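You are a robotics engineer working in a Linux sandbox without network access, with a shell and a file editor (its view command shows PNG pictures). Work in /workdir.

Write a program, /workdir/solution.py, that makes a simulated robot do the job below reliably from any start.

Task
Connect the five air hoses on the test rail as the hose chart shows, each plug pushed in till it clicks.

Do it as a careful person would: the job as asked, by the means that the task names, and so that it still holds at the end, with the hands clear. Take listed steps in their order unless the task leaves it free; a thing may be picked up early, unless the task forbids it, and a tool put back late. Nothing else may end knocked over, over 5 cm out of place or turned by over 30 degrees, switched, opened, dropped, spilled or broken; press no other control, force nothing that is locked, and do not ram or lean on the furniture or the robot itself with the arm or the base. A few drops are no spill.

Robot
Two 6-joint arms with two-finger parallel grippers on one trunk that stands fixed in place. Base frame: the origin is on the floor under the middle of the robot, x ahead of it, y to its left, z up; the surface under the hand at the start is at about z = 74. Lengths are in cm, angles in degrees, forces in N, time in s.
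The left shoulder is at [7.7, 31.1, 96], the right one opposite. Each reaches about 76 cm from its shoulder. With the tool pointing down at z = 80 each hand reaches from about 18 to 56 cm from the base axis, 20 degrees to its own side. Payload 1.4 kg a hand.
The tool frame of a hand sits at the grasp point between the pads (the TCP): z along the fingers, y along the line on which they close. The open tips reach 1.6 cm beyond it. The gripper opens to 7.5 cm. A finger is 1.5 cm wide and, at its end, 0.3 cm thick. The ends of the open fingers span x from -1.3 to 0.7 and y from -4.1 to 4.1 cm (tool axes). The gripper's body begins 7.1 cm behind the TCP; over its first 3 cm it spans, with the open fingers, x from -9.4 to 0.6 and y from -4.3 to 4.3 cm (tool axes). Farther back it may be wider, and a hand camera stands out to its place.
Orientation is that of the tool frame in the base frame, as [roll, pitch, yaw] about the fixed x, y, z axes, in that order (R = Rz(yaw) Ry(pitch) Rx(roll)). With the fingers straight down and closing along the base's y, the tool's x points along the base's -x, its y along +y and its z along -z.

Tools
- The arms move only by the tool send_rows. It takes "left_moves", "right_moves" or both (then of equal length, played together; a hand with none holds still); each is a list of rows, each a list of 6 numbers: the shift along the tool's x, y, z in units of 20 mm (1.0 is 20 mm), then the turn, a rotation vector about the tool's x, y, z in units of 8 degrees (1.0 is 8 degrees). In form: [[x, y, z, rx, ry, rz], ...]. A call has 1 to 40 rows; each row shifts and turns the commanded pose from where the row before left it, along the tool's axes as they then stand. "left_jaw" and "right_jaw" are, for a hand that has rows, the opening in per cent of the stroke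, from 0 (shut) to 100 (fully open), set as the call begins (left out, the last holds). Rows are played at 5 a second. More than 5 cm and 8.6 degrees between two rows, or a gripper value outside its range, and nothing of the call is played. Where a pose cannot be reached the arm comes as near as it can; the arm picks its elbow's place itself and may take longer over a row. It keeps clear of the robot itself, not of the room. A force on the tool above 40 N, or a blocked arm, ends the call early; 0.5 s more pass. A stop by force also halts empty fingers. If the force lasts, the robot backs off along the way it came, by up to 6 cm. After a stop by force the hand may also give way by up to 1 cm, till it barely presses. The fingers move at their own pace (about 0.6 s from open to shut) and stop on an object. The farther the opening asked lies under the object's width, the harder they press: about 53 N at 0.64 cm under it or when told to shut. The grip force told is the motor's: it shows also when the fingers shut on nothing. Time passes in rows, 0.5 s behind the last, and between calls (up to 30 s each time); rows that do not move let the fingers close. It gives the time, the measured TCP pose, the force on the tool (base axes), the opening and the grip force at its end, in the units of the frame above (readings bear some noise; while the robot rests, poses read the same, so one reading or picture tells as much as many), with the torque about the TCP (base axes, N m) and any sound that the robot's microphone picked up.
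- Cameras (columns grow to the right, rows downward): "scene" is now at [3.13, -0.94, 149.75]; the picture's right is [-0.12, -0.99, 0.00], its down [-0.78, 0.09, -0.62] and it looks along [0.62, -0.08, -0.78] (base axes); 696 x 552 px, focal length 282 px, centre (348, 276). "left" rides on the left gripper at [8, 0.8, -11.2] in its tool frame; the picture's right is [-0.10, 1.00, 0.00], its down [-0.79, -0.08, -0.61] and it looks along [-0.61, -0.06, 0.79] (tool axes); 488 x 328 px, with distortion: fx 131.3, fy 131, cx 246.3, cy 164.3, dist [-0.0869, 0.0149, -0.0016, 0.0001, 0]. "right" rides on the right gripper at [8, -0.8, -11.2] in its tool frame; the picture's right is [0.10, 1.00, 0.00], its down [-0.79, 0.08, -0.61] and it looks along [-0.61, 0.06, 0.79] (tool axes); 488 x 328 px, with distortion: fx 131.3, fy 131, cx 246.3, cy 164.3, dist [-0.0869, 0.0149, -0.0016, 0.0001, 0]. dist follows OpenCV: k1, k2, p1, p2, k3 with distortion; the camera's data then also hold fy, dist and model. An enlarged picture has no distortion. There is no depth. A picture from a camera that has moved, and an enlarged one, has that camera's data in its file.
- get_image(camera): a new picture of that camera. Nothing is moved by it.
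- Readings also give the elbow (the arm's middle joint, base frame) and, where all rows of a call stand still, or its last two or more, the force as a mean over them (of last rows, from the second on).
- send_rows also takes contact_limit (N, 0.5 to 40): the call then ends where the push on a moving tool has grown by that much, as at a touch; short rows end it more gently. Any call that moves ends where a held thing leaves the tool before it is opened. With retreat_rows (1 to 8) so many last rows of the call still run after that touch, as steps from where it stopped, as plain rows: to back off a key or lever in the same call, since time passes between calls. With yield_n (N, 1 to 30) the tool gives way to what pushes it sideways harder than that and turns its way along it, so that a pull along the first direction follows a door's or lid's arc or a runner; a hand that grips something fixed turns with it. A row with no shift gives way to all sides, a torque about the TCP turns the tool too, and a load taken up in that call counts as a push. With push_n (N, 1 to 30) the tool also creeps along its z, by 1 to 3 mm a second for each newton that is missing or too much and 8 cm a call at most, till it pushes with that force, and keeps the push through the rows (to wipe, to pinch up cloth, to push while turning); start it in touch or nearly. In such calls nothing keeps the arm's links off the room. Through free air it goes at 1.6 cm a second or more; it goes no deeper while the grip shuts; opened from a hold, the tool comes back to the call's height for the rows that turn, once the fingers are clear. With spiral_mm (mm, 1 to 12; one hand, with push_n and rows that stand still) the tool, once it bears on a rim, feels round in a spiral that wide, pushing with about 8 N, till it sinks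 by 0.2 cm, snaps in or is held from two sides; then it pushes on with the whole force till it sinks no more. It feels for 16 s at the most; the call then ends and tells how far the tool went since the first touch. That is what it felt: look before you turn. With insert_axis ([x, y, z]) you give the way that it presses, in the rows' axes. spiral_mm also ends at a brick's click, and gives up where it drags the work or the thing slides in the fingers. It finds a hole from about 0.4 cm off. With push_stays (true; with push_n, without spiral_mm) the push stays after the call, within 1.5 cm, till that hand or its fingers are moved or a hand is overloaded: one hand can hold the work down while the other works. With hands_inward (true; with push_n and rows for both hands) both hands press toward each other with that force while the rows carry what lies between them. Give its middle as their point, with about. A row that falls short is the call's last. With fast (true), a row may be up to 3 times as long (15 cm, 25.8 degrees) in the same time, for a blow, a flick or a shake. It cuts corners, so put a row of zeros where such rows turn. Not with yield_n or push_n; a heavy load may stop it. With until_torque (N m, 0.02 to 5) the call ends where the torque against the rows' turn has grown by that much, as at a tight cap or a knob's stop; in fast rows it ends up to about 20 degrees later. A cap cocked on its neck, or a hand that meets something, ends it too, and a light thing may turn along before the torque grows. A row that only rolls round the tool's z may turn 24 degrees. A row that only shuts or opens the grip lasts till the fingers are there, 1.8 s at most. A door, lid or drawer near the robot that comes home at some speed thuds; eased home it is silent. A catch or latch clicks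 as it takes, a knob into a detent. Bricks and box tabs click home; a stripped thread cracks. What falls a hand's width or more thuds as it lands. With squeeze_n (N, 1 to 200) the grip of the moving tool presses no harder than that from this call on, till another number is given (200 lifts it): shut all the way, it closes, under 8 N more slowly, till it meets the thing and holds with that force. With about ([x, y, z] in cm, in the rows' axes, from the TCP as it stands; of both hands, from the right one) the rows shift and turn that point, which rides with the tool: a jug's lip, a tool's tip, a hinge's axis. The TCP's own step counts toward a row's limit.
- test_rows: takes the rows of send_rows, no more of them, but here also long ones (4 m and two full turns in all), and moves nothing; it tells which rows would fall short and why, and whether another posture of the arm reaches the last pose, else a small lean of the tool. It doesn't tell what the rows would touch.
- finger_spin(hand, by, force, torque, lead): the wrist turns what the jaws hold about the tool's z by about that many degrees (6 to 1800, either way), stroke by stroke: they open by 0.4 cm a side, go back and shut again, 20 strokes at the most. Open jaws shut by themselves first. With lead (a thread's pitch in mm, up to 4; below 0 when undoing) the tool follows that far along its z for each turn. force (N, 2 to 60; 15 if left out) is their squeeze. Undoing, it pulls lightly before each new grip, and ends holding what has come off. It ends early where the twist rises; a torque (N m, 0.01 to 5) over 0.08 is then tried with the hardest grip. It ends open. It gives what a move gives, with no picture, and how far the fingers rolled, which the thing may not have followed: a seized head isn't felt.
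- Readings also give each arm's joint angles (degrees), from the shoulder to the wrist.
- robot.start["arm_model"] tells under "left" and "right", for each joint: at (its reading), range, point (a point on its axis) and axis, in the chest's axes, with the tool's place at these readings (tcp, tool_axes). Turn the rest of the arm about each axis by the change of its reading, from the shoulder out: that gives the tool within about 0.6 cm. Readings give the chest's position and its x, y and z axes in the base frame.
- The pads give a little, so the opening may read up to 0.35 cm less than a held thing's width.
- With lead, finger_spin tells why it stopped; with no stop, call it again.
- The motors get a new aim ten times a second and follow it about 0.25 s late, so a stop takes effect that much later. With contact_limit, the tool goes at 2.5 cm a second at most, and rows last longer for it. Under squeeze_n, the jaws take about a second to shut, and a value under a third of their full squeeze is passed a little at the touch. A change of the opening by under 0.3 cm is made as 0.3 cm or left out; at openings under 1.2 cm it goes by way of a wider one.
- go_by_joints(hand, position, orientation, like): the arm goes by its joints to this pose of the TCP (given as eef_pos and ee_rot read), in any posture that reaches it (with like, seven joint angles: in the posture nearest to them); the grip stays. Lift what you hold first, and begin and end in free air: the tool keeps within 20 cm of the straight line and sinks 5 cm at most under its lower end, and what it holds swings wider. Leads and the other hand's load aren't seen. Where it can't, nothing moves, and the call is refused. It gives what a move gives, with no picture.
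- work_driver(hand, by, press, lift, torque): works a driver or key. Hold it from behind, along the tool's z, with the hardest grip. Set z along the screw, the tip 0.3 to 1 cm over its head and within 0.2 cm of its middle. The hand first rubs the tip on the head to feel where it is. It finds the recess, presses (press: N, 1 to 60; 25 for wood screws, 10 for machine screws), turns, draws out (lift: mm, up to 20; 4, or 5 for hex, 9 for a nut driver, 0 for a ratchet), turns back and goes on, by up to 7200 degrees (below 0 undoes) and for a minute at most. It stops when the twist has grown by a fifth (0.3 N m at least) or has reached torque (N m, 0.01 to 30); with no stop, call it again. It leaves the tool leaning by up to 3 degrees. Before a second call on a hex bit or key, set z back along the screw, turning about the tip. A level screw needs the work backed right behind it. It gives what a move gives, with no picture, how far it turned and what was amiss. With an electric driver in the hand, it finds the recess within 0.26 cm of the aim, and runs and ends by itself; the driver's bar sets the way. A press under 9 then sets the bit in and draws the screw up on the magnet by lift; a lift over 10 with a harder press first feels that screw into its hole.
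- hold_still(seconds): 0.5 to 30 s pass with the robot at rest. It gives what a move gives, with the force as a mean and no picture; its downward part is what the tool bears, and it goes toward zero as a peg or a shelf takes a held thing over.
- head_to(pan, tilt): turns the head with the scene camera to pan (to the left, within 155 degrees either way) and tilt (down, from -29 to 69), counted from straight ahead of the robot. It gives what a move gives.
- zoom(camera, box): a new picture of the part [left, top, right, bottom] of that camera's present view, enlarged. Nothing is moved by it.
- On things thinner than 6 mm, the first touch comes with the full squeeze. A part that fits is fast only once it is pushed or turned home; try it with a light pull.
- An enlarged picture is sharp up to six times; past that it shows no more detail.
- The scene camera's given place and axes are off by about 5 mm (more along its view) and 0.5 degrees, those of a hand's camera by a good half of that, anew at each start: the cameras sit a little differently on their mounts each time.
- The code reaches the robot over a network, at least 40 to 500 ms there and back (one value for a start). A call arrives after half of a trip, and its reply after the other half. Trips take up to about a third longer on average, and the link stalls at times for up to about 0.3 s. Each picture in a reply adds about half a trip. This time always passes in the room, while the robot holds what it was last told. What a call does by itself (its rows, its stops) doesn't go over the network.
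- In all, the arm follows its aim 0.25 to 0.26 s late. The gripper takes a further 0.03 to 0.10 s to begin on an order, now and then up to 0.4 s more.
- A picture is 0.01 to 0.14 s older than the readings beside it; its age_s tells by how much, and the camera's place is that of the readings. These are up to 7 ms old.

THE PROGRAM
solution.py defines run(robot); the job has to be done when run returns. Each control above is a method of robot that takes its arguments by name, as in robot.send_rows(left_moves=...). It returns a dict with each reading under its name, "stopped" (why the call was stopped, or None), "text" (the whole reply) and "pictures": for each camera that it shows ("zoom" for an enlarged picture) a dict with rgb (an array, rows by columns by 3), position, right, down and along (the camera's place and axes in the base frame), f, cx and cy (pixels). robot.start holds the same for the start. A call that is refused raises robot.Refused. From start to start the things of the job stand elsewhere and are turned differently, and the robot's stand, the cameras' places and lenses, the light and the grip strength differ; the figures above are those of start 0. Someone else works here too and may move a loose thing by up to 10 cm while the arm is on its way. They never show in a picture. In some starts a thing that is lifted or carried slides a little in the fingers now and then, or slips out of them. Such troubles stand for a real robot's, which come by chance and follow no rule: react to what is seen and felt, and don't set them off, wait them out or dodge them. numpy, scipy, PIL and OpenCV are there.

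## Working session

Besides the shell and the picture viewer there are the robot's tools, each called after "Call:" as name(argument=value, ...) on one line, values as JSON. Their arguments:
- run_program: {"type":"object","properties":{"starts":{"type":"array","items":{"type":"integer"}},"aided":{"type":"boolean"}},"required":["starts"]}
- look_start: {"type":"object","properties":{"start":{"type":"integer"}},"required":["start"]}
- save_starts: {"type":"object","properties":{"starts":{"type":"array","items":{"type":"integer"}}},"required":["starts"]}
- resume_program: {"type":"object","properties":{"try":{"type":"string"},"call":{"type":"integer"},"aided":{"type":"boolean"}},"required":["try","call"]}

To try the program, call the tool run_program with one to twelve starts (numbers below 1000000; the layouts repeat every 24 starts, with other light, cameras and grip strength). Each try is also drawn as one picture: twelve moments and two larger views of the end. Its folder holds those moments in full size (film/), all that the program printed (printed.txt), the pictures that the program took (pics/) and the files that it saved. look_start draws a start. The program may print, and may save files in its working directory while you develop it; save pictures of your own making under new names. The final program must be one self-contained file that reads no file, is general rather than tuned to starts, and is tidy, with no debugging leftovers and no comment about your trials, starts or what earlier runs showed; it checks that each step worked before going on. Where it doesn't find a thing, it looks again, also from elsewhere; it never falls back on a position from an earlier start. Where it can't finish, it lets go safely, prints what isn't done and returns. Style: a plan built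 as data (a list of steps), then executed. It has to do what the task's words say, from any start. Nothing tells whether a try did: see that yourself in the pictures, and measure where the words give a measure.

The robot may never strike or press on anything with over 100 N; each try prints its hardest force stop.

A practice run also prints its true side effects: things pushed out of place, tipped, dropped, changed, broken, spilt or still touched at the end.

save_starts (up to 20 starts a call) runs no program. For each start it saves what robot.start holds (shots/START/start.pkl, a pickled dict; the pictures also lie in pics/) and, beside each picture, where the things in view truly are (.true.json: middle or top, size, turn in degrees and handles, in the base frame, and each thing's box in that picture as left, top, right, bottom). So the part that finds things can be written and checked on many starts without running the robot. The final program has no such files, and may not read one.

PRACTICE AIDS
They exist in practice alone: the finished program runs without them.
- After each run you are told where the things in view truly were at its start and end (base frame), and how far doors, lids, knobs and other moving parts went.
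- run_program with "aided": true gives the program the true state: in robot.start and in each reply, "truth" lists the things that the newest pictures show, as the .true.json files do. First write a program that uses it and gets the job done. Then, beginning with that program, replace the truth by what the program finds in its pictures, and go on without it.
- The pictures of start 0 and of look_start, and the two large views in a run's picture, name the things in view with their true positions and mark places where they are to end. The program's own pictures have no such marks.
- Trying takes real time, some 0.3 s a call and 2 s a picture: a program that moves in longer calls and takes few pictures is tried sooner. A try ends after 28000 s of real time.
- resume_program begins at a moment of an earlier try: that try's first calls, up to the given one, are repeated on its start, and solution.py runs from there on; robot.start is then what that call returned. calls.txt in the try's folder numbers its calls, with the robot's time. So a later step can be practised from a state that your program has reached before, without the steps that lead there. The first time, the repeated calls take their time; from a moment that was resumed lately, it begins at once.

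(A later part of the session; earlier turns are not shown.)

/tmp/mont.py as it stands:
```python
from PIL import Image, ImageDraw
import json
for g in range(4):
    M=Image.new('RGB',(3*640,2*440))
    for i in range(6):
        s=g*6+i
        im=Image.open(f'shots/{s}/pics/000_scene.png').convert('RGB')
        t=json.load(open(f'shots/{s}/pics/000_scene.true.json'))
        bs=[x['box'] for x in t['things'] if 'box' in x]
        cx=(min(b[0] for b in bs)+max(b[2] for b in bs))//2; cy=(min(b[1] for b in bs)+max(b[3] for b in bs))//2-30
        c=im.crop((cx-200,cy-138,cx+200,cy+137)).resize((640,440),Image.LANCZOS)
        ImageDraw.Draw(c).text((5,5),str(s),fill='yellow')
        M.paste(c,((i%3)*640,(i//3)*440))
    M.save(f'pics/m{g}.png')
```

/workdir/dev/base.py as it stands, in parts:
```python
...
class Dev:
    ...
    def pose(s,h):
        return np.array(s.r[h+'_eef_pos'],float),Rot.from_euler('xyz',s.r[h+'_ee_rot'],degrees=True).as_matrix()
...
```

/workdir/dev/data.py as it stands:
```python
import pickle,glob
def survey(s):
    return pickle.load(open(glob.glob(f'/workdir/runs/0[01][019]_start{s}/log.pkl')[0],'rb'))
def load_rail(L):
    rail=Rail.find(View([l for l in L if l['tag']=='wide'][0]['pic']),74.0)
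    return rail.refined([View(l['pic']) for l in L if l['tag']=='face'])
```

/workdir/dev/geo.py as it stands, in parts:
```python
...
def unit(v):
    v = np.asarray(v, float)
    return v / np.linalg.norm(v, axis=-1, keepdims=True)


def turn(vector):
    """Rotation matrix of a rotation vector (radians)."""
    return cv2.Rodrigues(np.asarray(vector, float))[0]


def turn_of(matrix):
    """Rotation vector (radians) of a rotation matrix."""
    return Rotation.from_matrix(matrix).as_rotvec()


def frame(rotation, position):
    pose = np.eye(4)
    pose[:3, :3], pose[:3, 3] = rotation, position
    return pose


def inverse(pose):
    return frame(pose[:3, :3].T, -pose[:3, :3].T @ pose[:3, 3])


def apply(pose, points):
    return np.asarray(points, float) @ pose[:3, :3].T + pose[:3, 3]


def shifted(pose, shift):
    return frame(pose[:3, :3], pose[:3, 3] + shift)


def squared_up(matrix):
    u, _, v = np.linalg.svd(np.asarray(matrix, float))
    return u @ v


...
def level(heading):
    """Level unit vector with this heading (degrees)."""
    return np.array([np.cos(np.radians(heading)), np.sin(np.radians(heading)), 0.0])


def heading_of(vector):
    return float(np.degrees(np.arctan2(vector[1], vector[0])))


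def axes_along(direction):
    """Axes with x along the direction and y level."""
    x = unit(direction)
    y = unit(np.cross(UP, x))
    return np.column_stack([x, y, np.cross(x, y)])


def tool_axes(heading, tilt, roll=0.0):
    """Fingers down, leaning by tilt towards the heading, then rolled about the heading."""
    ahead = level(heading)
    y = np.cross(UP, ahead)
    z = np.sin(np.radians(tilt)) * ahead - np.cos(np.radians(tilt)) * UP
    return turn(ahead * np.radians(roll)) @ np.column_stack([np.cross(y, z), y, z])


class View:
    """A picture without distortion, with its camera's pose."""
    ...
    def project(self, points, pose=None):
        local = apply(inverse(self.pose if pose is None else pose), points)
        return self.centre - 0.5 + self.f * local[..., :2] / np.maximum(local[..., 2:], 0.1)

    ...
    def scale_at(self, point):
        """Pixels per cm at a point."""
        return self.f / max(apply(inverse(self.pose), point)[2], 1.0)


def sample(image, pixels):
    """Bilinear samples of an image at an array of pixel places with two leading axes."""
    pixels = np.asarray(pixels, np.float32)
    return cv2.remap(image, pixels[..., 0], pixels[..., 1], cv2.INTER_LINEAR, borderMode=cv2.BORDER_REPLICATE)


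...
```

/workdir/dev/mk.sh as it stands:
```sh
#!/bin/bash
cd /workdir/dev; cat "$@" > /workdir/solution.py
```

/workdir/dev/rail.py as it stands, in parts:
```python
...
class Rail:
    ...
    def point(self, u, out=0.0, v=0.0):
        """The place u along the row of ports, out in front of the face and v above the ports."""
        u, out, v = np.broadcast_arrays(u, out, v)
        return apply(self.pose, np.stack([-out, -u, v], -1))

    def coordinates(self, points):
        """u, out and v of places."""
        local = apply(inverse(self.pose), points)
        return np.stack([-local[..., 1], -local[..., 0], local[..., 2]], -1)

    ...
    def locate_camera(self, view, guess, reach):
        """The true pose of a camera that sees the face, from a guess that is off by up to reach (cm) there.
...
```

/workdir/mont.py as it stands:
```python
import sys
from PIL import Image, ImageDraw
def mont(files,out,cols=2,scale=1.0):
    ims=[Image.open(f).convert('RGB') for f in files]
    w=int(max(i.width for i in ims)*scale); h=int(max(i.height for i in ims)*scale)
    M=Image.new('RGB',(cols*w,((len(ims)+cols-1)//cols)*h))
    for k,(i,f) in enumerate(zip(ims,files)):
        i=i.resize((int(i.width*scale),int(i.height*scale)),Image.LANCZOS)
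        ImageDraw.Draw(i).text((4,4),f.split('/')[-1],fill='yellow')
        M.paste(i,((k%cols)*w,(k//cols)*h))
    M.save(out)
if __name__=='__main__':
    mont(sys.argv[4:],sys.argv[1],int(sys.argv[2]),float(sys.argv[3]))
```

```bash
cd /workdir
python - <<'EOF'
import pickle,numpy as np
np.set_printoptions(precision=2,suppress=True,linewidth=150)
s=pickle.load(open('shots/3/start.pkl','rb'))
for h in ('left','right'):
    m=s['arm_model'][h]
    for k in m: print(h,k,np.array(m[k]).tolist())
EOF
cat shots/3/pics/*scene.true.json | head -c 1500
```

```text
left at [-32.92, 5.03, 0.0, 90.26, 84.2, 90.87, -32.57]
left range [[-148.0, 173.0], [-88.0, 118.0], [0.0, 0.0], [2.0, 175.0], [-88.0, 88.0], [2.0, 178.0], [-118.0, 118.0]]
left point [[6.0, 30.0, -4.09], [7.68, 31.08, 0.0], [7.68, 31.08, 0.0], [9.62, 32.34, 26.3], [30.57, 45.9, 30.01], [33.94, 48.09, 22.65], [30.62, 46.0, 19.09]]
left axis [[0.0, 0.0, -1.0], [-0.5435, 0.8394, 0.0], [0.0, 0.0, 0.0], [-0.5435, 0.8394, 0.0], [-0.5435, 0.8394, 0.0], [0.8394, 0.5434, 0.009], [0.0007, -0.0175, 0.9998]]
left slides [False, False, False, False, False, False, False]
left tcp [26.21, 46.2, 5.99]
left tool_axes [[-1.0, -0.0062, 0.0006], [-0.0062, 0.9998, 0.0176], [-0.0007, 0.0175, -0.9998]]
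right at [-33.01, 5.06, 0.0, 90.47, 83.82, 90.72, -32.59]
right range [[-148.0, 173.0], [-88.0, 118.0], [0.0, 0.0], [2.0, 175.0], [-88.0, 88.0], [2.0, 178.0], [-118.0, 118.0]]
right point [[6.0, -30.0, -4.09], [7.68, -31.09, 0.0], [7.68, -31.09, 0.0], [9.63, -32.36, 26.3], [30.57, -45.96, 29.91], [33.95, -48.16, 22.55], [30.64, -46.06, 18.98]]
right axis [[0.0, 0.0, 1.0], [0.5448, 0.8385, 0.0], [0.0, 0.0, 0.0], [0.5448, 0.8385, 0.0], [0.5448, 0.8385, 0.0], [-0.8385, 0.5448, -0.0113], [0.0027, -0.0166, -0.9999]]
right slides [False, False, False, False, False, False, False]
right tcp [26.28, -46.25, 5.87]
right tool_axes [[-1.0, 0.0075, -0.0028], [0.0076, 0.9998, -0.0166], [0.0027, -0.0166, -0.9999]]
{"time_s": 0.0, "things": [{"name": "red air hose", "centre": [43.9, -29.7, 74.5], "corners": [[42.6, -34.3, 74.3], [48.1, -32.2, 74.3], [45.6, -22.5, 74.8], [38.4, -24.8, 74.8]], "top_z": 74.8, "box": [459, 330, 506, 362]}, {"name": "red plug", "centre": [37.7, -22.7, 74.8], "size": [1.7, 1.7, 4.3], "yaw": 17.0, "tilt": 90, "foot_top_z": [74.0, 75.7], "box": [453, 358, 471, 366]}, {"name": "red plug", "centre": [45.0, -20.4, 74.8], "size": [1.7, 1.7, 4.3], "yaw": 17.0, "tilt": 90, "foot_top_z": [74.0, 75.7], "box": [442, 332, 459, 340]}, {"name": "yellow air hose", "centre": [75.6, 38.0, 74.5], "corners": [[77.7, 30.9, 74.8], [78.5, 41.7, 74.3], [73.9, 42.6, 74.3], [70.3, 32.7, 74.8]], "top_z": 74.8, "box": [260, 231, 296, 251]}, {"name": "yellow plug", "centre": [77.2, 28.7, 74.8], "size": [1.7, 1.7, 4.3], "yaw": 166.0, "tilt": 90, "foot_top_z": [74.0, 75.7], "box": [295, 234, 308, 240]}, {"name": "yellow plug", "centre": [69.8, 30.5, 74.8], "size": [1.7, 1.7, 4.3], "yaw": 166.0, "tilt": 90, "foot_top_z": [74.0, 75.7], "box": [285, 248, 298, 255]}, {"name": "green air hose",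 "centre": [52.4, 38.9, 74.5], "corners": [[53.2, 31.6, 74.8], [56.8, 41.7, 74.3], [51.8, 43.3, 74.3], [46.3, 34.7, 74.8]], "top_z": 74.8, "box": [236, 279, 274, 309]}, {"name": "green plug", "centre": [52.3, 29.5, 74.8], "size": [1.7, 1.7, 4.3], "yaw": 155.0, "tilt": 90, "foot_top_z": [74.0, 75.7], "box": [273, 289, 286, 299]}, {"name": "green plug", "centre": [45.3, 32.7, 74.8], "size": [1.7, 1.7, 4.3]
```

```bash
cd /workdir; cat > dev/plug.py <<'EOF'


PLUG_LENGTH = 4.3
BODY_RADIUS = 0.8
REAR_RADIUS = 0.46
SHOULDER, BODY_END, NUT_END = 0.4, 2.3, 3.1
HUES = {"red": (0.62, 0.19, 0.19), "yellow": (0.48, 0.41, 0.11), "green": (0.19, 0.55, 0.26),
        "blue": (0.15, 0.28, 0.57), "white": (0.333, 0.333, 0.333), "brass": (0.52, 0.35, 0.13)}


class Plug:
    """Where a plug is: the middle of its rear end and the direction of its pin."""

    def __init__(self, rear, axis):
        self.rear, self.axis = np.asarray(rear, float), unit(axis)

    def at(self, along):
        return self.rear + np.multiply.outer(along, self.axis)

    @property
    def tip(self):
        return self.at(PLUG_LENGTH)

    def carried(self, pose):
        return Plug(apply(pose, self.rear), pose[:3, :3] @ self.axis)

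    def outline(self, eye):
        """Points on the outline of the coloured body as seen from the eye, their tangents, and which face the nut."""
        ahead = (eye - self.rear) @ self.axis
        radial = eye - self.at(ahead)
        gap = max(np.linalg.norm(radial), 1.05 * BODY_RADIUS)
        near = unit(radial)
        side = np.cross(self.axis, near)
        slope = (BODY_RADIUS - REAR_RADIUS) / SHOULDER
        wall = np.arccos(BODY_RADIUS / gap)
        cone = np.arccos(np.clip((REAR_RADIUS + slope * ahead) / gap, np.cos(2.5), 1.0))
        arc = (np.arange(8) + 0.5) / 8
        half = np.vstack([np.column_stack([np.interp(arc, [0, 1], [SHOULDER, BODY_END]), np.full(8, wall), np.zeros(8)]),
                          np.column_stack([np.full(8, SHOULDER), wall + arc * (cone - wall), np.ones(8)]),
                          np.column_stack([np.full(8, BODY_END), arc * wall * 0.85, np.ones(8)])])
        along, angle, curved = np.vstack([half, half * [1, -1, 1]]).T
        spoke = np.outer(np.cos(angle), near) + np.outer(np.sin(angle), side)
        tangents = np.where(curved[:, None] > 0, np.cross(self.axis, spoke), self.axis)
        return self.at(along) + BODY_RADIUS * spoke, tangents, along == BODY_END


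def tones(rgb):
    """Hue (the shares of red, green and blue) and a shading-weighted brightness of each pixel."""
    total = rgb.sum(-1, keepdims=True) + 18.0
    return np.concatenate([(rgb + 6.0) / total, 0.22 * np.log(total)], -1).astype(np.float32)


def edge_scores(tone, pixels, normals, at_nut, colour, gap):
    """How much each place looks like the plug's outline, with the plug against the normal's way."""
    inner, outer = sample(tone, pixels - gap * normals), sample(tone, pixels + gap * normals)
    off_in, off_out = (np.linalg.norm(side[..., :3] - HUES[colour], axis=-1) for side in (inner, outer))
    if colour == "white":
        step = np.where(at_nut, off_out - off_in, np.abs(inner[..., 3] - outer[..., 3]) + np.maximum(off_out - off_in, 0))
    else:
        step = off_out - off_in
    return np.maximum(step, 0) / (0.12 + np.abs(step)) * np.exp(-(off_in / 0.25) ** 2)


def projected_outline(view, plug):
    points, tangents, at_nut = plug.outline(view.pose[:3, 3])
    pixels = view.project(points)
    normals = unit(view.project(points + 0.01 * tangents) - pixels + 1e-9)[:, ::-1] * [1, -1]
    normals *= np.sign(((pixels - view.project(plug.at(1.35))) * normals).sum(1, keepdims=True))
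    return pixels, normals, at_nut


def fit_plug(view, colour, guess, reach, prior):
    """Fits a plug to its outline, from a guess that is off by up to reach (cm) across the view.

    prior gives further misses of a trial plug. Returns the plug and the share of its outline that was seen.
    """
    tone = tones(cv2.GaussianBlur(view.rgb, (0, 0), 0.8))
    scale = view.scale_at(guess.at(1.35))
    pixels, normals, at_nut = projected_outline(view, guess)
    steps = np.arange(-reach, reach + 0.01, 0.05)
    shifts = np.stack(np.meshgrid(steps, steps), -1).reshape(-1, 1, 2)
    scores = edge_scores(tone, pixels + scale * shifts, normals, at_nut, colour, 0.09 * scale).mean(1)
    plug = Plug(guess.rear + view.pose[:3, :2] @ shifts[np.argmax(scores), 0], guess.axis)
    for window in (0.22, 0.14, 0.08, 0.06):
        pixels, normals, at_nut = projected_outline(view, plug)
        offsets = np.linspace(-window, window, 29) * scale
        scores = edge_scores(tone, pixels + offsets[:, None, None] * normals, normals, at_nut, colour, max(0.035 * scale, 1.2))
        peak = offsets[np.argmax(scores * (1 - 0.2 * (offsets[:, None] / offsets[-1]) ** 2), 0)]
        weights = scores ** 4 * (np.abs(offsets[:, None] - peak) < 0.06 * scale) + 1e-12
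        edges = pixels + normals * ((weights * offsets[:, None]).sum(0) / weights.sum(0))[:, None]
        trust = np.clip(scores.max(0) / 0.3, 0, 1)
        start = plug

        def moved(x):
            axis = unit(start.axis + axes_along(start.axis)[:, 1:] @ x[3:])
            return Plug(start.at(1.35) + x[:3] - 1.35 * axis, axis)

        def misses(x):
            trial = moved(x)
            seen = ((view.project(trial.outline(view.pose[:3, 3])[0]) - edges) * normals).sum(1) / (0.03 * scale)
            return np.r_[trust * np.sign(seen) * np.sqrt(np.log1p(seen ** 2)), prior(trial)]

        fit = least_squares(misses, np.zeros(5), max_nfev=12)
        plug = moved(fit.x)
    return plug, float(np.mean((np.abs(fit.fun[:len(trust)]) < trust) & (trust > 0.6)))
EOF
cat > dev/t_plug.py <<'EOF'
exec(open('geo.py').read()+open('rail.py').read()+open('plug.py').read()+open('data.py').read())
import time,sys
np.set_printoptions(precision=2,suppress=True,linewidth=160)
rail=load_rail(survey(3)); print(rail.pose[:3,3],rail.heading)
def draw(view,plug,k=3,half=70):
    c=view.project(plug.at(1.35)); x0,y0=(c-half).astype(int)
    M=np.array([[k,0,-k*x0+(k-1)/2],[0,k,-k*y0+(k-1)/2]],float)
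    im=cv2.warpAffine(np.clip(255*(view.rgb/255)**0.7,0,255).astype(np.uint8),M,(2*half*k,2*half*k),flags=cv2.INTER_CUBIC)
    for p in projected_outline(view,plug)[0]: cv2.circle(im,tuple(np.round(M@[*p,1]).astype(int)),1,(255,0,255),-1)
    cv2.circle(im,tuple(np.round(M@[*view.project(plug.tip),1]).astype(int)),3,(0,255,0),1)
    return im
ims=[]
for run in ('012_start3','007_start3'):
  L=pickle.load(open(f'../runs/{run}/log.pkl','rb'))
  for l in L[:6]:
    if l['cam']!='left' or l['r']['left_opening']>2: continue
    v=View(l['pic']); r=l['r']
    tool=frame(Rotation.from_euler('xyz',r['left_ee_rot'],degrees=True).as_matrix(),r['left_eef_pos'])
    g=Plug([0,0,0],[-np.cos(np.radians(30)),0,np.sin(np.radians(30))]); g.rear=np.array([0,0,0.9])-1.4*g.axis
    g=g.carried(tool)
    prior=lambda p:np.r_[p.axis@tool[:3,1]/0.02,(p.at(1.35)-g.at(1.35))/0.5]
    t=time.time(); p,q=fit_plug(v,'blue',g,0.7,prior); t=time.time()-t
    pt=p.carried(inverse(tool))
    tr=max([x for x in l['truth'] if x['name']=='blue plug'],key=lambda x:x['centre'][2])
    loc=rail.locate_camera(v,v.pose,1.8)
    s=''
    if loc:
        w=p.carried(loc[0]@inverse(v.pose)); s=f"world {w.at(2.15)} d {w.at(2.15)-tr['centre']} hd {heading_of(w.axis):.1f} pitch {np.degrees(np.arcsin(w.axis[2])):.1f} tip {rail.coordinates(w.tip)} n {loc[1]}"
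    print(f'{t:.2f} q {q:.2f}',pt.rear,pt.tip,tr['centre'],tr['yaw']+90,tr['tilt'],s)
    if run[:3]=='012': ims.append(draw(v,p,2))
cv2.imwrite('../pics/a.png',np.hstack(ims[1:4])[...,::-1])
EOF
cd dev; python t_plug.py
```

```text
[49.19 20.41 78.21] 0.32891899406894926
0.08 q 0.98 [ 1.82 -0.06 -0.11] [-1.86 -0.09  2.1 ] [44.8, 11.5, 78.6] 1.0 89 world [44.81 10.62 78.38] d [ 0.01 -0.88 -0.22] hd 0.6 pitch 1.8 tip [9.76 2.29 0.24] n 18
0.07 q 0.98 [ 1.8  -0.03 -0.15] [-1.87 -0.05  2.09] [46.0, 11.3, 78.4] 1.0 89 world [45.98 10.47 78.16] d [-0.02 -0.83 -0.24] hd 0.8 pitch 1.4 tip [9.9  1.11 0.  ] n 18
0.07 q 0.98 [ 1.79 -0.04 -0.13] [-1.89 -0.06  2.1 ] [45.9, 11.4, 78.2] 1.0 89 world [45.96 10.51 78.  ] d [ 0.06 -0.89 -0.2 ] hd 0.8 pitch 1.3 tip [ 9.87  1.14 -0.15] n 18
0.06 q 0.96 [ 1.85 -0.05 -0.17] [-1.81 -0.07  2.09] [46.2, 10.8, 77.7] -3.0 75 world [46.25  9.97 77.49] d [ 0.05 -0.83 -0.21] hd -3.9 pitch -13.0 tip [10.58  0.91 -1.2 ] n 12
0.08 q 0.98 [ 1.83 -0.05 -0.13] [-1.84 -0.06  2.11] [46.2, 10.8, 77.7] -3.0 75 world [46.28  9.98 77.48] d [ 0.08 -0.82 -0.22] hd -3.8 pitch -13.0 tip [10.57  0.88 -1.21] n 12
0.06 q 0.96 [ 1.92 -0.04 -0.31] [-1.74 -0.06  1.96] [44.8, 11.5, 78.6] 1.0 89 
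0.09 q 0.96 [ 1.89  0.01 -0.26] [-1.77  0.01  2.  ] [45.9, 10.9, 78.3] 1.0 89 
0.06 q 0.96 [ 1.94 -0.03 -0.25] [-1.71 -0.04  2.02] [46.0, 10.8, 78.1] 1.0 89 
0.05 q 0.96 [ 1.91 -0.02 -0.24] [-1.74 -0.03  2.02] [46.0, 10.9, 78.1] 1.0 89 
0.09 q 0.96 [ 1.9  -0.04 -0.25] [-1.77 -0.05  2.  ] [46.6, 10.8, 78.2] 1.0 89 
0.07 q 0.96 [ 1.94 -0.02 -0.32] [-1.7  -0.04  1.96] [46.8, 10.9, 78.2] 1.0 89 
```

View /workdir/pics/a.png

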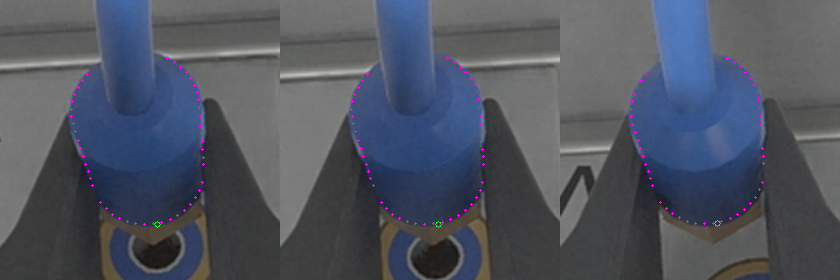

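```bash
cd /workdir; cat > dev/arm.py <<'EOF'


STIFFNESS = np.array([80.0, 80.0, 80.0, 12.0, 12.0, 12.0])
STICTION = np.radians([0.4, 0.65, 0.55, 0.45, 0.5, 0.45]) * [1, 1, -1, 1, 1, 1]
STILL = [0.0] * 6


class Link:
    """The connection to the robot, with its latest readings and the sounds it has heard."""

    def __init__(self, robot):
        self.robot, self.reply = robot, robot.start

    def call(self, name, **arguments):
        self.reply = getattr(self.robot, name)(**arguments)
        return self.reply

    def zoom(self, camera, box):
        return View(self.robot.zoom(camera=camera, box=[int(round(edge)) for edge in box])["pictures"]["zoom"])


class Arm:
    """One arm. It tracks its command, and learns how far its readings are from where it truly is."""

    def __init__(self, link, name):
        self.link, self.name = link, name
        self.side = 1.0 if name == "left" else -1.0
        start = link.reply
        model = start["arm_model"][name]
        chest = frame(np.transpose(start["chest axes"]), start["chest position"])
        self.real = np.linalg.norm(model["axis"], axis=1) > 0.5
        self.home = np.radians(model["at"])[self.real]
        self.limits = np.radians(model["range"])[self.real].T
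        self.pivots = apply(chest, np.array(model["point"])[self.real])
        self.axes = unit(np.array(model["axis"])[self.real]) @ chest[:3, :3].T
        self.tool = chest @ frame(squared_up(np.transpose(model["tool_axes"])), model["tcp"])
        self.aim = self.reading
        self.bias = np.zeros(9)
        self.doubt = np.diag(np.r_[np.radians([0.7, 0.9, 0.9, 2.0, 2.0, 2.0]), 0.4, 0.6, 0.6] ** 2)

    def read(self, key):
        return self.link.reply[f"{self.name}_{key}"]

    @property
    def reading(self):
        return frame(Rotation.from_euler("xyz", self.read("ee_rot"), degrees=True).as_matrix(), self.read("eef_pos"))

    @property
    def joints(self):
        return self.solve(self.reading, np.radians(self.read("joint angles"))[self.real])[0]

    def chain(self, joints):
        """The tool's pose, the joints' places and the Jacobian at these joint angles."""
        rotation, shift = np.eye(3), np.zeros(3)
        pivots, axes = np.empty((6, 3)), np.empty((6, 3))
        for i, angle in enumerate(joints - self.home):
            pivots[i], axes[i] = rotation @ self.pivots[i] + shift, rotation @ self.axes[i]
            rotation = rotation @ turn(self.axes[i] * angle)
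            shift = pivots[i] - rotation @ self.pivots[i]
        pose = frame(rotation, shift) @ self.tool
        return pose, pivots, np.vstack([np.cross(axes, pose[:3, 3] - pivots).T, axes.T])

    def solve(self, pose, joints=None):
        """Joint angles for a pose of the tool, and by how much (cm) they miss it."""
        joints = self.home if joints is None else joints
        weights = np.array([1.0, 1.0, 1.0, 20.0, 20.0, 20.0])
        for _ in range(30):
            now, _, jacobian = self.chain(joints)
            miss, jacobian = weights * difference(pose, now), weights[:, None] * jacobian
            step = np.linalg.solve(jacobian.T @ jacobian + np.eye(6), jacobian.T @ miss)
            moved = np.clip(joints + step * min(1.0, 0.5 / (np.abs(step).max() + 1e-9)), *self.limits)
            if np.abs(moved - joints).max() < 2e-5:
                break
            joints = moved
        return joints, float(np.linalg.norm(miss))

    def true_pose(self, joints=None):
        joints = self.joints if joints is None else joints
        return shifted(self.chain(joints + self.bias[:6])[0], self.bias[6:])

    def joints_for(self, pose, seed=None):
        """The joint readings at which the tool truly has this pose, and the miss."""
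        seed = self.joints if seed is None else seed
        joints, miss = self.solve(shifted(pose, -self.bias[6:]), seed + self.bias[:6])
        return joints - self.bias[:6], miss

    def learn(self, pose):
        """Takes in that the tool truly has this pose now."""
        joints = self.joints
        self.doubt += np.diag(np.r_[np.full(6, np.radians(0.15)), np.full(3, 0.1)] ** 2)
        slopes = np.hstack([self.chain(joints + self.bias[:6])[2], np.eye(6, 3)])
        noise = np.diag([0.02, 0.02, 0.02, 0.002, 0.002, 0.002]) ** 2
        gain = self.doubt @ slopes.T @ np.linalg.inv(slopes @ self.doubt @ slopes.T + noise)
        for _ in range(2):
            self.bias += gain @ difference(pose, self.true_pose(joints))
        self.doubt -= gain @ slopes @ self.doubt

    def play(self, aims, pace=2.5, jaw=None, rest=0, **options):
        """Commands the tool through these poses, by pace (cm) a row at most. Returns why it stopped, if it did."""
        rows = []
        for aim in aims:
            step = difference(aim, self.aim)
            spin = self.aim[:3, :3].T @ step[3:]
            count = int(max(np.linalg.norm(step[:3]) / pace, np.degrees(np.linalg.norm(spin)) / min(3 * pace, 8.0))) + 1
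            for i in range(count):
                axes = self.aim[:3, :3] @ turn(spin * i / count)
                rows.append((np.r_[axes.T @ step[:3] / 2.0, np.degrees(spin) / 8.0] / count).tolist())
            self.aim = aim
        rows += [STILL] * rest
        if jaw is not None:
            options[self.name + "_jaw"] = jaw
        for first in range(0, len(rows), 40):
            reply = self.link.call("send_rows", **{self.name + "_moves": rows[first:first + 40]}, **options)
            if reply["stopped"]:
                self.aim = self.reading
                return reply["stopped"]
        return None

    def play_joints(self, path, **options):
        return self.play([self.chain(joints)[0] for joints in path], **options)

    def move(self, *poses, **options):
        """Moves through true poses of the tool."""
        path = [self.joints]
        for pose in poses:
            path.append(self.joints_for(pose, path[-1])[0])
        return self.play_joints(path[1:], **options)

    @staticmethod
    def shaken(joints):
        """A dying shake about these angles, which leaves no joint stuck short of its command."""
        return [joints + STICTION * size * (-1) ** i for i, size in enumerate(np.linspace(1.7, 0.5, 7)) for _ in range(2)] + [joints]
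EOF
python - <<'EOF'
s=open('/workdir/dev/geo.py').read()
s=s.replace('''def squared_up(''','''def difference(goal, pose):
    """The shift and the turn (base axes) that take a pose to the goal."""
    return np.r_[goal[:3, 3] - pose[:3, 3], turn_of(goal[:3, :3] @ pose[:3, :3].T)]


def squared_up(''')
s=s.replace('''    return Rotation.from_matrix(matrix).as_rotvec()''','''    sine = 0.5 * np.array([matrix[2, 1] - matrix[1, 2], matrix[0, 2] - matrix[2, 0], matrix[1, 0] - matrix[0, 1]])
    size = np.linalg.norm(sine) + 1e-12
    return sine / size * np.arctan2(size, 0.5 * (np.trace(matrix) - 1.0))''')
open('/workdir/dev/geo.py','w').write(s)
EOF
cat > dev/dbg.py <<'EOF'


import pickle, time
np.set_printoptions(precision=2, suppress=True, linewidth=170)
LOG = []
TRUTH = [None]
def _zoom(self, camera, box, tag=''):
    z = self.robot.zoom(camera=camera, box=[int(round(edge)) for edge in box])
    TRUTH[0] = z.get('truth')
    LOG.append(dict(tag=tag, cam=camera, pic=z['pictures']['zoom'], truth=z.get('truth'), r={k: v for k, v in self.reply.items() if k not in ('pictures', 'truth')}))
    return View(z['pictures']['zoom'])
Link.zoom = _zoom
def tplugs(col):
    return [t for t in TRUTH[0] or [] if t['name'] == col + ' plug']
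def tshow(t): return f"{t['centre']} {t['yaw']+90:.0f} {t['tilt']}"
def extra(r):
    return [l for l in r['text'].split('\n') if not l.startswith(('time_s','left_','right_','chest','head','left joints','right joints'))]
def savelog(): pickle.dump(LOG, open('log.pkl', 'wb'))
EOF
cat > dev/exp8.py <<'EOF'

def run(robot):
    link=Link(robot); arm=Arm(link,'left')
    arm.aim=frame(tool_axes(0,30),[44.29,11.95,78.8])
    rail=load_rail(survey(3))
    held=Plug([1.82,-0.05,-0.13],[-3.68,-0.02,2.22])
    def look(tag=''):
        nonlocal held
        v=link.zoom('left',[164,100,324,208]); tool=arm.reading
        g=held.carried(tool)
        p,q=fit_plug(v,'blue',g,0.5,lambda p:np.r_[p.axis@tool[:3,1]/0.02,(p.at(1.35)-g.at(1.35))/0.5])
        held=p.carried(inverse(tool))
        cam,n=rail.locate_camera(v,arm.true_pose()@inverse(tool)@v.pose,1.8)
        arm.learn(cam@inverse(v.pose)@tool)
        w=held.carried(arm.true_pose())
        print(tag,f'q{q:.2f} n{n}',held.tip,'tip',rail.coordinates(w.tip),f'hd {heading_of(w.axis)-rail.heading:.1f} p {np.degrees(np.arcsin(w.axis[2])):.1f}',tshow(max(tplugs('blue'),key=lambda t:t['centre'][2])),arm.read('contact_force'),extra(link.reply) or '')
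        return w
    def pose_for(out,du=0,dv=0):
        local=frame(np.column_stack([held.axis,unit([0,1,0]-held.axis*held.axis[1]),np.cross(held.axis,unit([0,1,0]-held.axis*held.axis[1]))]),held.tip)
        return frame(rail.pose[:3,:3],rail.point(10+du,out,dv))@inverse(local)
    look()
    off=np.zeros(6)
    for out in (1.2,0.7,0.7,0.3,-0.1,-0.5):
        goal=arm.joints_for(pose_for(out))[0]
        arm.play_joints(arm.shaken(goal+off))
        if out>0.5: off+=0.7*(goal-arm.joints)
        look(f'out {out}')
    J=arm.chain(goal)[2]
    lever=arm.chain(goal)[0][:3,:3]@held.tip
    for F in (4,8,12,16,20,25,30):
        f=F*rail.pose[:3,0]
        tau=J.T@np.r_[f,np.cross(lever,f)]/100
        arm.play_joints([goal+off+tau/STIFFNESS],pace=0.4,rest=2)
        look(f'F {F}')
        if 'click' in link.reply['text']: break
    arm.play_joints([arm.joints],pace=0.6)
    look('relax')
    arm.play([],jaw=36,rest=3)
    look('open')
    savelog()
EOF
dev/mk.sh geo.py rail.py plug.py arm.py data.py dbg.py exp8.py
```

```text
(no output)
```

Call:
resume_program(try="006_start3", call=40, aided=true)

```text
start 3: the program ran to its end; ended at 116 s after 31 calls; force stops 0; side effects: none; picture: runs/014_start3/film.png
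truly, at the start (base frame, cm): red air hose middle [43.9, -29.7, 74.5]; red plug middle [37.7, -22.7, 74.8], turned 17.0 degrees; red plug middle [45.0, -20.4, 74.8], turned 17.0 degrees; yellow air hose middle [75.6, 38.0, 74.5]; yellow plug middle [77.2, 28.7, 74.8], turned 166.0 degrees; yellow plug middle [69.8, 30.5, 74.8], turned 166.0 degrees; green air hose middle [52.4, 38.9, 74.5]; green plug middle [52.3, 29.5, 74.8], turned 155.0 degrees; green plug middle [45.3, 32.7, 74.8], turned 156.0 degrees; white air hose middle [55.8, -37.7, 74.5]; white plug middle [49.6, -30.6, 74.8], turned 17.0 degrees; white plug middle [56.8, -28.4, 74.8], turned 17.0 degrees; blue air hose middle [34.0, 0.9, 74.5]; blue plug middle [43.4, 1.2, 74.8], turned -112.0 degrees; blue plug middle [40.6, -5.8, 74.8], turned -112.0 degrees
truly, at the end (base frame, cm): red air hose middle [43.9, -29.7, 74.5]; red plug middle [37.7, -22.7, 74.8], turned 17.0 degrees; red plug middle [45.0, -20.4, 74.8], turned 17.0 degrees; yellow air hose middle [75.6, 38.0, 74.5]; yellow plug middle [77.2, 28.7, 74.8], turned 166.0 degrees; yellow plug middle [69.8, 30.5, 74.8], turned 166.0 degrees; green air hose middle [52.4, 38.9, 74.5]; green plug middle [52.3, 29.5, 74.8], turned 155.0 degrees; green plug middle [45.3, 32.7, 74.8], turned 156.0 degrees; white air hose middle [55.8, -37.7, 74.5]; white plug middle [49.6, -30.6, 74.8], turned 17.0 degrees; white plug middle [56.8, -28.4, 74.8], turned 17.0 degrees; blue air hose middle [36.7, 8.4, 75.9]; blue plug middle [47.6, 11.3, 78.4], turned -90.0 degrees; blue plug middle [39.7, -2.0, 74.8], turned -140.0 degrees; hose chart middle [77.6, -0.8, 87.3], turned -98.0 degrees
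 q1.00 n37 [-1.86 -0.11  2.2 ] tip [9.79 2.24 0.16] hd 0.3 p 0.5 [44.8, 11.5, 78.6] 1 89 [-3.8, 1.8, 1.0] ['6.00 times; it has an f, cx and cy of its own']
out 1.2 q1.00 n34 [-1.82 -0.1   2.15] tip [ 9.71  1.55 -0.48] hd 0.1 p -0.7 [45.5, 11.5, 78.0] 1 88 [-3.3, 1.0, -0.5] 
out 0.7 q1.00 n33 [-1.82 -0.1   2.21] tip [9.9  0.58 0.09] hd 0.0 p -0.6 [46.5, 11.4, 78.6] 1 89 [-2.8, 1.0, -0.2] 
out 0.7 q1.00 n32 [-1.83 -0.06  2.19] tip [10.01  0.91 -0.32] hd -0.1 p -0.5 [46.2, 11.3, 78.1] 1 89 [0.3, -0.2, 0.2] 
out 0.3 q1.00 n30 [-1.86 -0.1   2.23] tip [10.13  0.2   0.06] hd 0.1 p 0.7 [46.8, 11.1, 78.5] 1 90 [-3.1, 1.8, -0.8] 
out -0.1 q1.00 n29 [-1.85 -0.06  2.22] tip [10.02 -0.03  0.07] hd -0.2 p -0.4 [47.0, 11.3, 78.5] 0 89 [0.6, -0.4, 1.3] 
out -0.5 q1.00 n29 [-1.86 -0.08  2.19] tip [10.02 -0.07  0.08] hd -0.6 p -0.8 [47.1, 11.3, 78.6] 0 88 [-2.4, 1.6, 0.5] 
F 4 q1.00 n29 [-1.84 -0.09  2.2 ] tip [10.02 -0.07  0.08] hd -0.5 p -1.1 [47.1, 11.3, 78.6] 0 88 [-7.1, 3.1, -2.7] 
F 8 q1.00 n30 [-1.83 -0.07  2.2 ] tip [10.02 -0.19  0.09] hd -0.4 p -0.7 [47.2, 11.3, 78.6] 0 89 [-7.1, 1.3, -2.7] 
F 12 q1.00 n30 [-1.84 -0.07  2.17] tip [10.02 -0.54  0.08] hd -0.1 p 0.1 [47.5, 11.3, 78.5] 1 89 [-8.8, -0.3, -3.9] 
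F 16 q1.00 n30 [-1.83 -0.09  2.18] tip [10.02 -0.49  0.08] hd -0.3 p -0.4 [47.5, 11.3, 78.5] 0 89 [-0.9, -0.3, -0.9] ['stops so far: 1', 'stopped in row 10 (left hand): the arm was blocked; the commanded pose is now the measured one']
F 20 q1.00 n31 [-1.81 -0.11  2.18] tip [10.02 -0.6   0.08] hd 0.0 p -0.2 [47.6, 11.3, 78.5] 1 89 [-0.1, 0.8, -2.3] ['stops so far: 2', 'stopped in row 40 (left hand): the arm was blocked; the commanded pose is now the measured one']
F 25 q1.00 n30 [-1.81 -0.15  2.16] tip [10.03 -0.56  0.07] hd -0.1 p -0.2 [47.6, 11.2, 78.5] 1 89 [-1.1, 0.9, -2.2] ['stops so far: 3', 'stopped in row 40 (left hand): the arm was blocked; the commanded pose is now the measured one']
F 30 q1.00 n30 [-1.8  -0.08  2.23] tip [10.03 -0.56  0.07] hd 0.4 p 0.6 [47.6, 11.2, 78.5] 1 90 [-1.2, 0.2, -3.3] ['stops so far: 4', 'stopped in row 40 (left hand): the arm was blocked; the commanded pose is now the measured one']
relax q1.00 n30 [-1.81 -0.07  2.21] tip [10.03 -0.56  0.07] hd 0.4 p 0.6 [47.6, 11.2, 78.5] 1 90 [-0.7, -0.1, -0.4] ['stops so far: 4']
open q1.00 n28 [-1.77 -0.02  2.17] tip [ 9.98 -0.51  0.08] hd -0.4 p 2.5 [47.6, 11.3, 78.4] 0 92 [-0.9, 0.2, -0.2] ['stops so far: 4']
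```

```bash
cd /workdir; ls runs/008_start3/pics/*zoom.png runs/014_start3/film | tr '\n' ' '; python mont.py pics/a.png 2 1 $(ls runs/008_start3/pics/*zoom.png | tail -4) 
```

```text
runs/008_start3/pics/007_zoom.png runs/008_start3/pics/010_zoom.png runs/008_start3/pics/015_zoom.png runs/008_start3/pics/019_zoom.png runs/008_start3/pics/022_zoom.png runs/008_start3/pics/023_zoom.png  runs/014_start3/film: 00_42s.png 01_47s.png 02_56s.png 03_56s.png 04_64s.png 05_72s.png 06_79s.png 07_92s.png 08_102s.png 09_102s.png 10_112s.png 11_116s.png 
```

View /workdir/runs/014_start3/film.png

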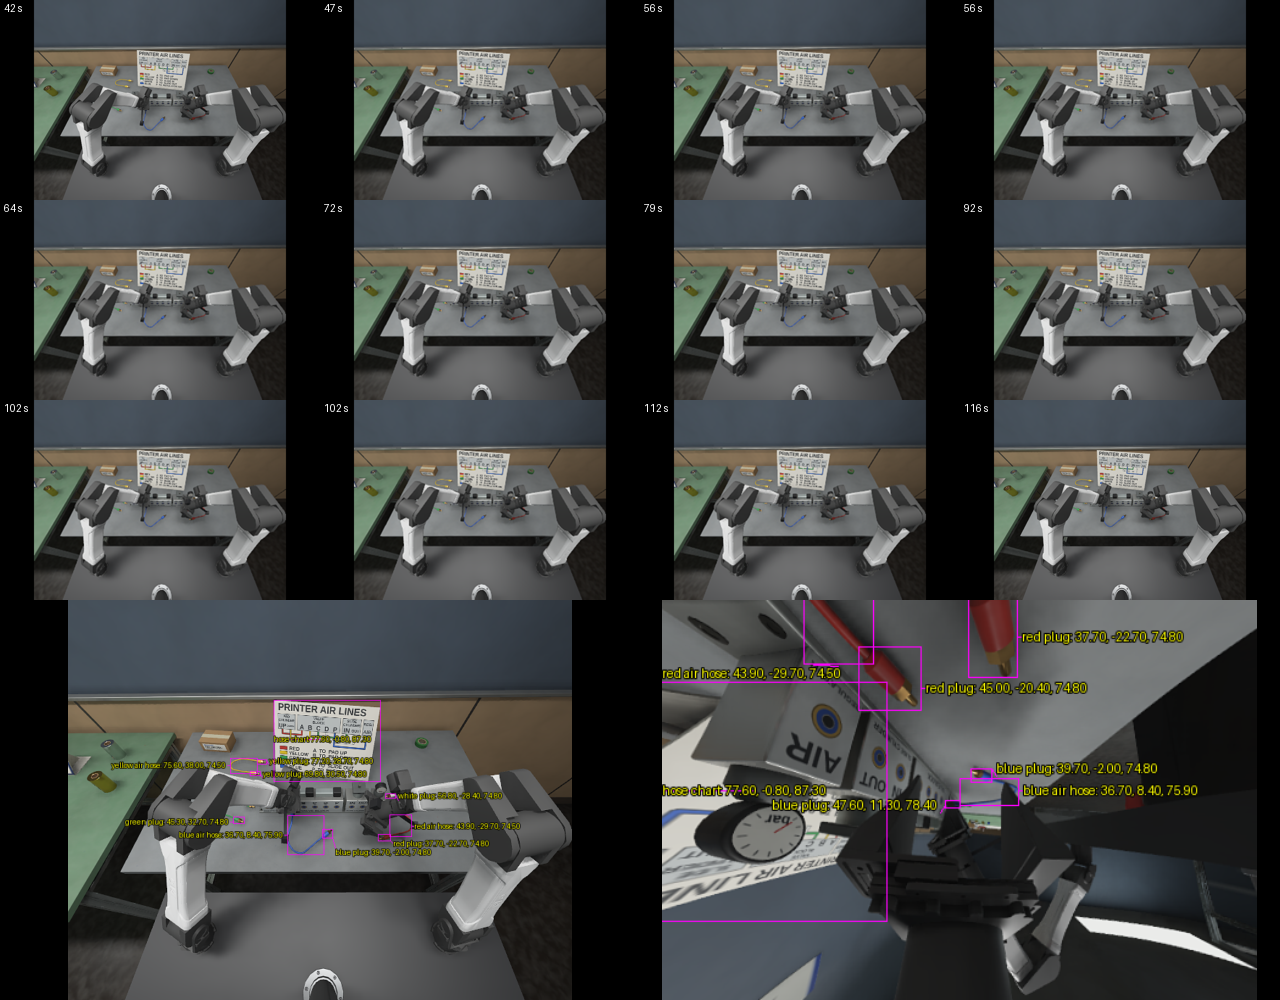

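```bash
cd /workdir; tail -6 runs/014_start3/calls.txt; cat > dev/exp9.py <<'EOF'

def run(robot):
    link=Link(robot); arm=Arm(link,'right')
    arm.aim=frame(tool_axes(75,40),[40,-16,81])
    arm.play([frame(tool_axes(90,45),[43,-8,83])],jaw=100)
    full=View(robot.get_image(camera='right')['pictures']['right'])
    for X,w in (([46.5,11.3,79.5],41),([46,11.3,85],75)):
        c=full.project(np.array(X,float)); link.zoom('right',[c[0]-w,c[1]-w*.672,c[0]+w,c[1]+w*.672])
    savelog()
EOF
dev/mk.sh geo.py rail.py plug.py arm.py data.py dbg.py exp9.py
```

```text
66 111.7 s send_rows
67 111.9 s zoom
68 113.2 s send_rows
69 113.4 s zoom
70 115.3 s send_rows
71 115.5 s zoom
```

Call:
resume_program(try="014_start3", call=69, aided=true)

```text
start 3: the program ran to its end; ended at 116 s after 4 calls; force stops 0; side effects: ar blue hose a is still touched; picture: runs/015_start3/film.png
truly, at the start (base frame, cm): red air hose middle [43.9, -29.7, 74.5]; red plug middle [37.7, -22.7, 74.8], turned 17.0 degrees; red plug middle [45.0, -20.4, 74.8], turned 17.0 degrees; yellow air hose middle [75.6, 38.0, 74.5]; yellow plug middle [77.2, 28.7, 74.8], turned 166.0 degrees; yellow plug middle [69.8, 30.5, 74.8], turned 166.0 degrees; green air hose middle [52.4, 38.9, 74.5]; green plug middle [52.3, 29.5, 74.8], turned 155.0 degrees; green plug middle [45.3, 32.7, 74.8], turned 156.0 degrees; white air hose middle [55.8, -37.7, 74.5]; white plug middle [49.6, -30.6, 74.8], turned 17.0 degrees; white plug middle [56.8, -28.4, 74.8], turned 17.0 degrees; blue air hose middle [34.0, 0.9, 74.5]; blue plug middle [43.4, 1.2, 74.8], turned -112.0 degrees; blue plug middle [40.6, -5.8, 74.8], turned -112.0 degrees
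truly, at the end (base frame, cm): red air hose middle [43.9, -29.7, 74.5]; red plug middle [37.7, -22.7, 74.8], turned 17.0 degrees; red plug middle [45.0, -20.4, 74.8], turned 17.0 degrees; yellow air hose middle [75.6, 38.0, 74.5]; yellow plug middle [77.2, 28.7, 74.8], turned 166.0 degrees; yellow plug middle [69.8, 30.5, 74.8], turned 166.0 degrees; green air hose middle [52.4, 38.9, 74.5]; green plug middle [52.3, 29.5, 74.8], turned 155.0 degrees; green plug middle [45.3, 32.7, 74.8], turned 156.0 degrees; white air hose middle [55.8, -37.7, 74.5]; white plug middle [49.6, -30.6, 74.8], turned 17.0 degrees; white plug middle [56.8, -28.4, 74.8], turned 17.0 degrees; blue air hose middle [36.7, 8.4, 76.0]; blue plug middle [47.6, 11.2, 78.5], turned -89.0 degrees; blue plug middle [39.7, -2.0, 74.8], turned -140.0 degrees; hose chart middle [77.6, -0.8, 87.3], turned -98.0 degrees
```

```bash
cd /workdir; python - <<'EOF'
import cv2,glob,numpy as np
ims=[cv2.imread(f) for f in sorted(glob.glob('runs/015_start3/pics/*zoom.png'))[-2:]]
ims=[cv2.resize((255*(i[::-1,::-1]/255)**0.55).astype(np.uint8),None,fx=1.3,fy=1.3,interpolation=cv2.INTER_CUBIC) for i in ims]
h=min(i.shape[0] for i in ims); cv2.imwrite('pics/a.png',np.hstack([i[:h] for i in ims]))
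EOF
```

```text
(no output)
```

View /workdir/pics/a.png

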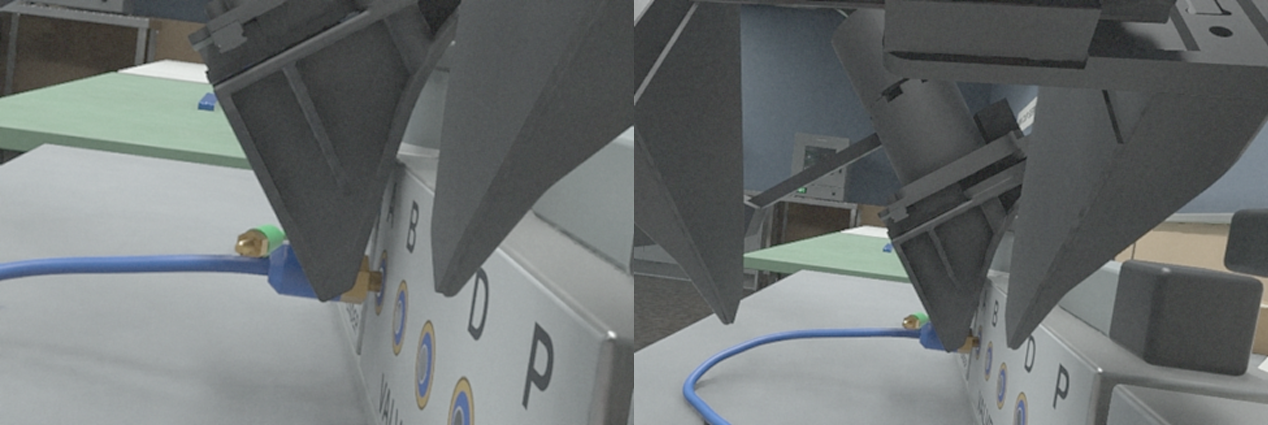

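```bash
cd /workdir
cat > dev/exp10.py <<'EOF'

TILT=40
def run(robot):
    link=Link(robot); arm=Arm(link,'right'); h='right'
    rail=load_rail(survey(3)); OFF=np.array([0.03,-0.85,-0.22])
    link.call('head_to',pan=0,tilt=55)
    arm.move(frame(tool_axes(0,0),[26,-46,102]),pace=4)
    BOX=[164,100,324,208]
    def locate(v):
        tool=arm.reading; pred=arm.true_pose()
        r=rail.locate_camera(v,pred@inverse(tool)@v.pose,1.8)
        if r is None: print('no rail'); return 0
        arm.learn(r[0]@inverse(v.pose)@tool)
        e=difference(arm.true_pose(),pred)
        if np.abs(e[:3]).max()>0.15: print('  surprise',e[:3],np.degrees(e[3:]))
        return r[1]
    held=None
    def look(tag=''):
        nonlocal held
        v=link.zoom(h,BOX,'held blue'); tool=arm.reading
        g=held.carried(tool)
        p,q=fit_plug(v,'blue',g,0.7,lambda p:np.r_[p.axis@tool[:3,1]/0.02,(p.at(1.35)-g.at(1.35))/0.5])
        held=p.carried(inverse(tool)); n=locate(v)
        w=held.carried(arm.true_pose())
        print(tag,f'q{q:.2f} n{n} s{-held.rear@held.axis:.2f}','tip',rail.coordinates(w.tip),f'hd {heading_of(w.axis)-rail.heading:.1f} p {np.degrees(np.arcsin(w.axis[2])):.1f}',tshow(min(tplugs('blue'),key=lambda t:np.linalg.norm(t['centre']-w.at(2)))),arm.read('contact_force'),extra(link.reply) or '')
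        return w
    def pose_for(u,out):
        y=unit([0,1,0]-held.axis*held.axis[1])
        return frame(rail.pose[:3,:3],rail.point(u,out))@inverse(frame(np.column_stack([held.axis,y,np.cross(held.axis,y)]),held.tip))
    arm.move(frame(tool_axes(0,TILT),[36,-20,92]),frame(tool_axes(0,TILT),rail.point(30,7,3)),jaw=45,pace=4)
    locate(link.zoom(h,[124,80,364,240])); print(np.degrees(arm.bias[:6]),arm.bias[6:])
    for u in (42.6,26.8):
        link.zoom(h,[4,2,484,324])
        t=min([t for t in tplugs('blue') if t['centre'][2]<77],key=lambda t:t['centre'][1]); print('pick',tshow(t))
        ax=level(t['yaw']+90); lying=Plug(t['centre']+OFF-2.15*ax,ax)
        g=frame(tool_axes(t['yaw']+90,TILT),lying.at(0.7)+[0,0,0.75])
        arm.move(shifted(arm.true_pose(),[0,0,3]),shifted(g,[0,0,7]),shifted(g,[0,0,3]),jaw=45)
        link.zoom(h,BOX,'lying blue')
        arm.play_joints(arm.shaken(arm.joints_for(shifted(g,[0,0,1.2]))[0]))
        link.zoom(h,BOX,'lying blue')
        arm.move(shifted(g,[0,0,-1]),pace=0.7)
        print('down',arm.true_pose()[:3,3]-g[:3,3],arm.read('contact_force'))
        arm.play([],jaw=0,rest=3)
        held=lying.carried(inverse(arm.true_pose()))
        arm.move(shifted(g,[0,0,4]),pace=1)
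        arm.move(pose_for(u,4),pose_for(u,2),pace=2)
        look('held')
        for out in (1.0,0.4):
            goal=arm.joints_for(pose_for(u,out))[0]
            arm.play_joints(arm.shaken(goal))
            look(f'out {out}')
        goal=arm.joints_for(pose_for(u,-0.5))[0]
        arm.play_joints(arm.shaken(goal)); look('in')
        J=arm.chain(goal)[2]; lever=arm.chain(goal)[0][:3,:3]@held.tip
        for F in (5,9,12,15,19,24):
            f=F*rail.pose[:3,0]
            arm.play_joints([goal+J.T@np.r_[f,np.cross(lever,f)]/100/STIFFNESS],pace=1.0,rest=1)
            look(f'F {F}')
            if 'click' in link.reply['text']: break
        arm.play_joints([arm.joints],pace=1.5)
        look('relax')
        arm.play([],jaw=36,rest=3)
        arm.move(shifted(arm.true_pose(),[-1.5,0,3]),shifted(arm.true_pose(),[-8,0,8]))
    savelog()
EOF
dev/mk.sh geo.py rail.py plug.py arm.py data.py dbg.py exp10.py
```

```text
(no output)
```

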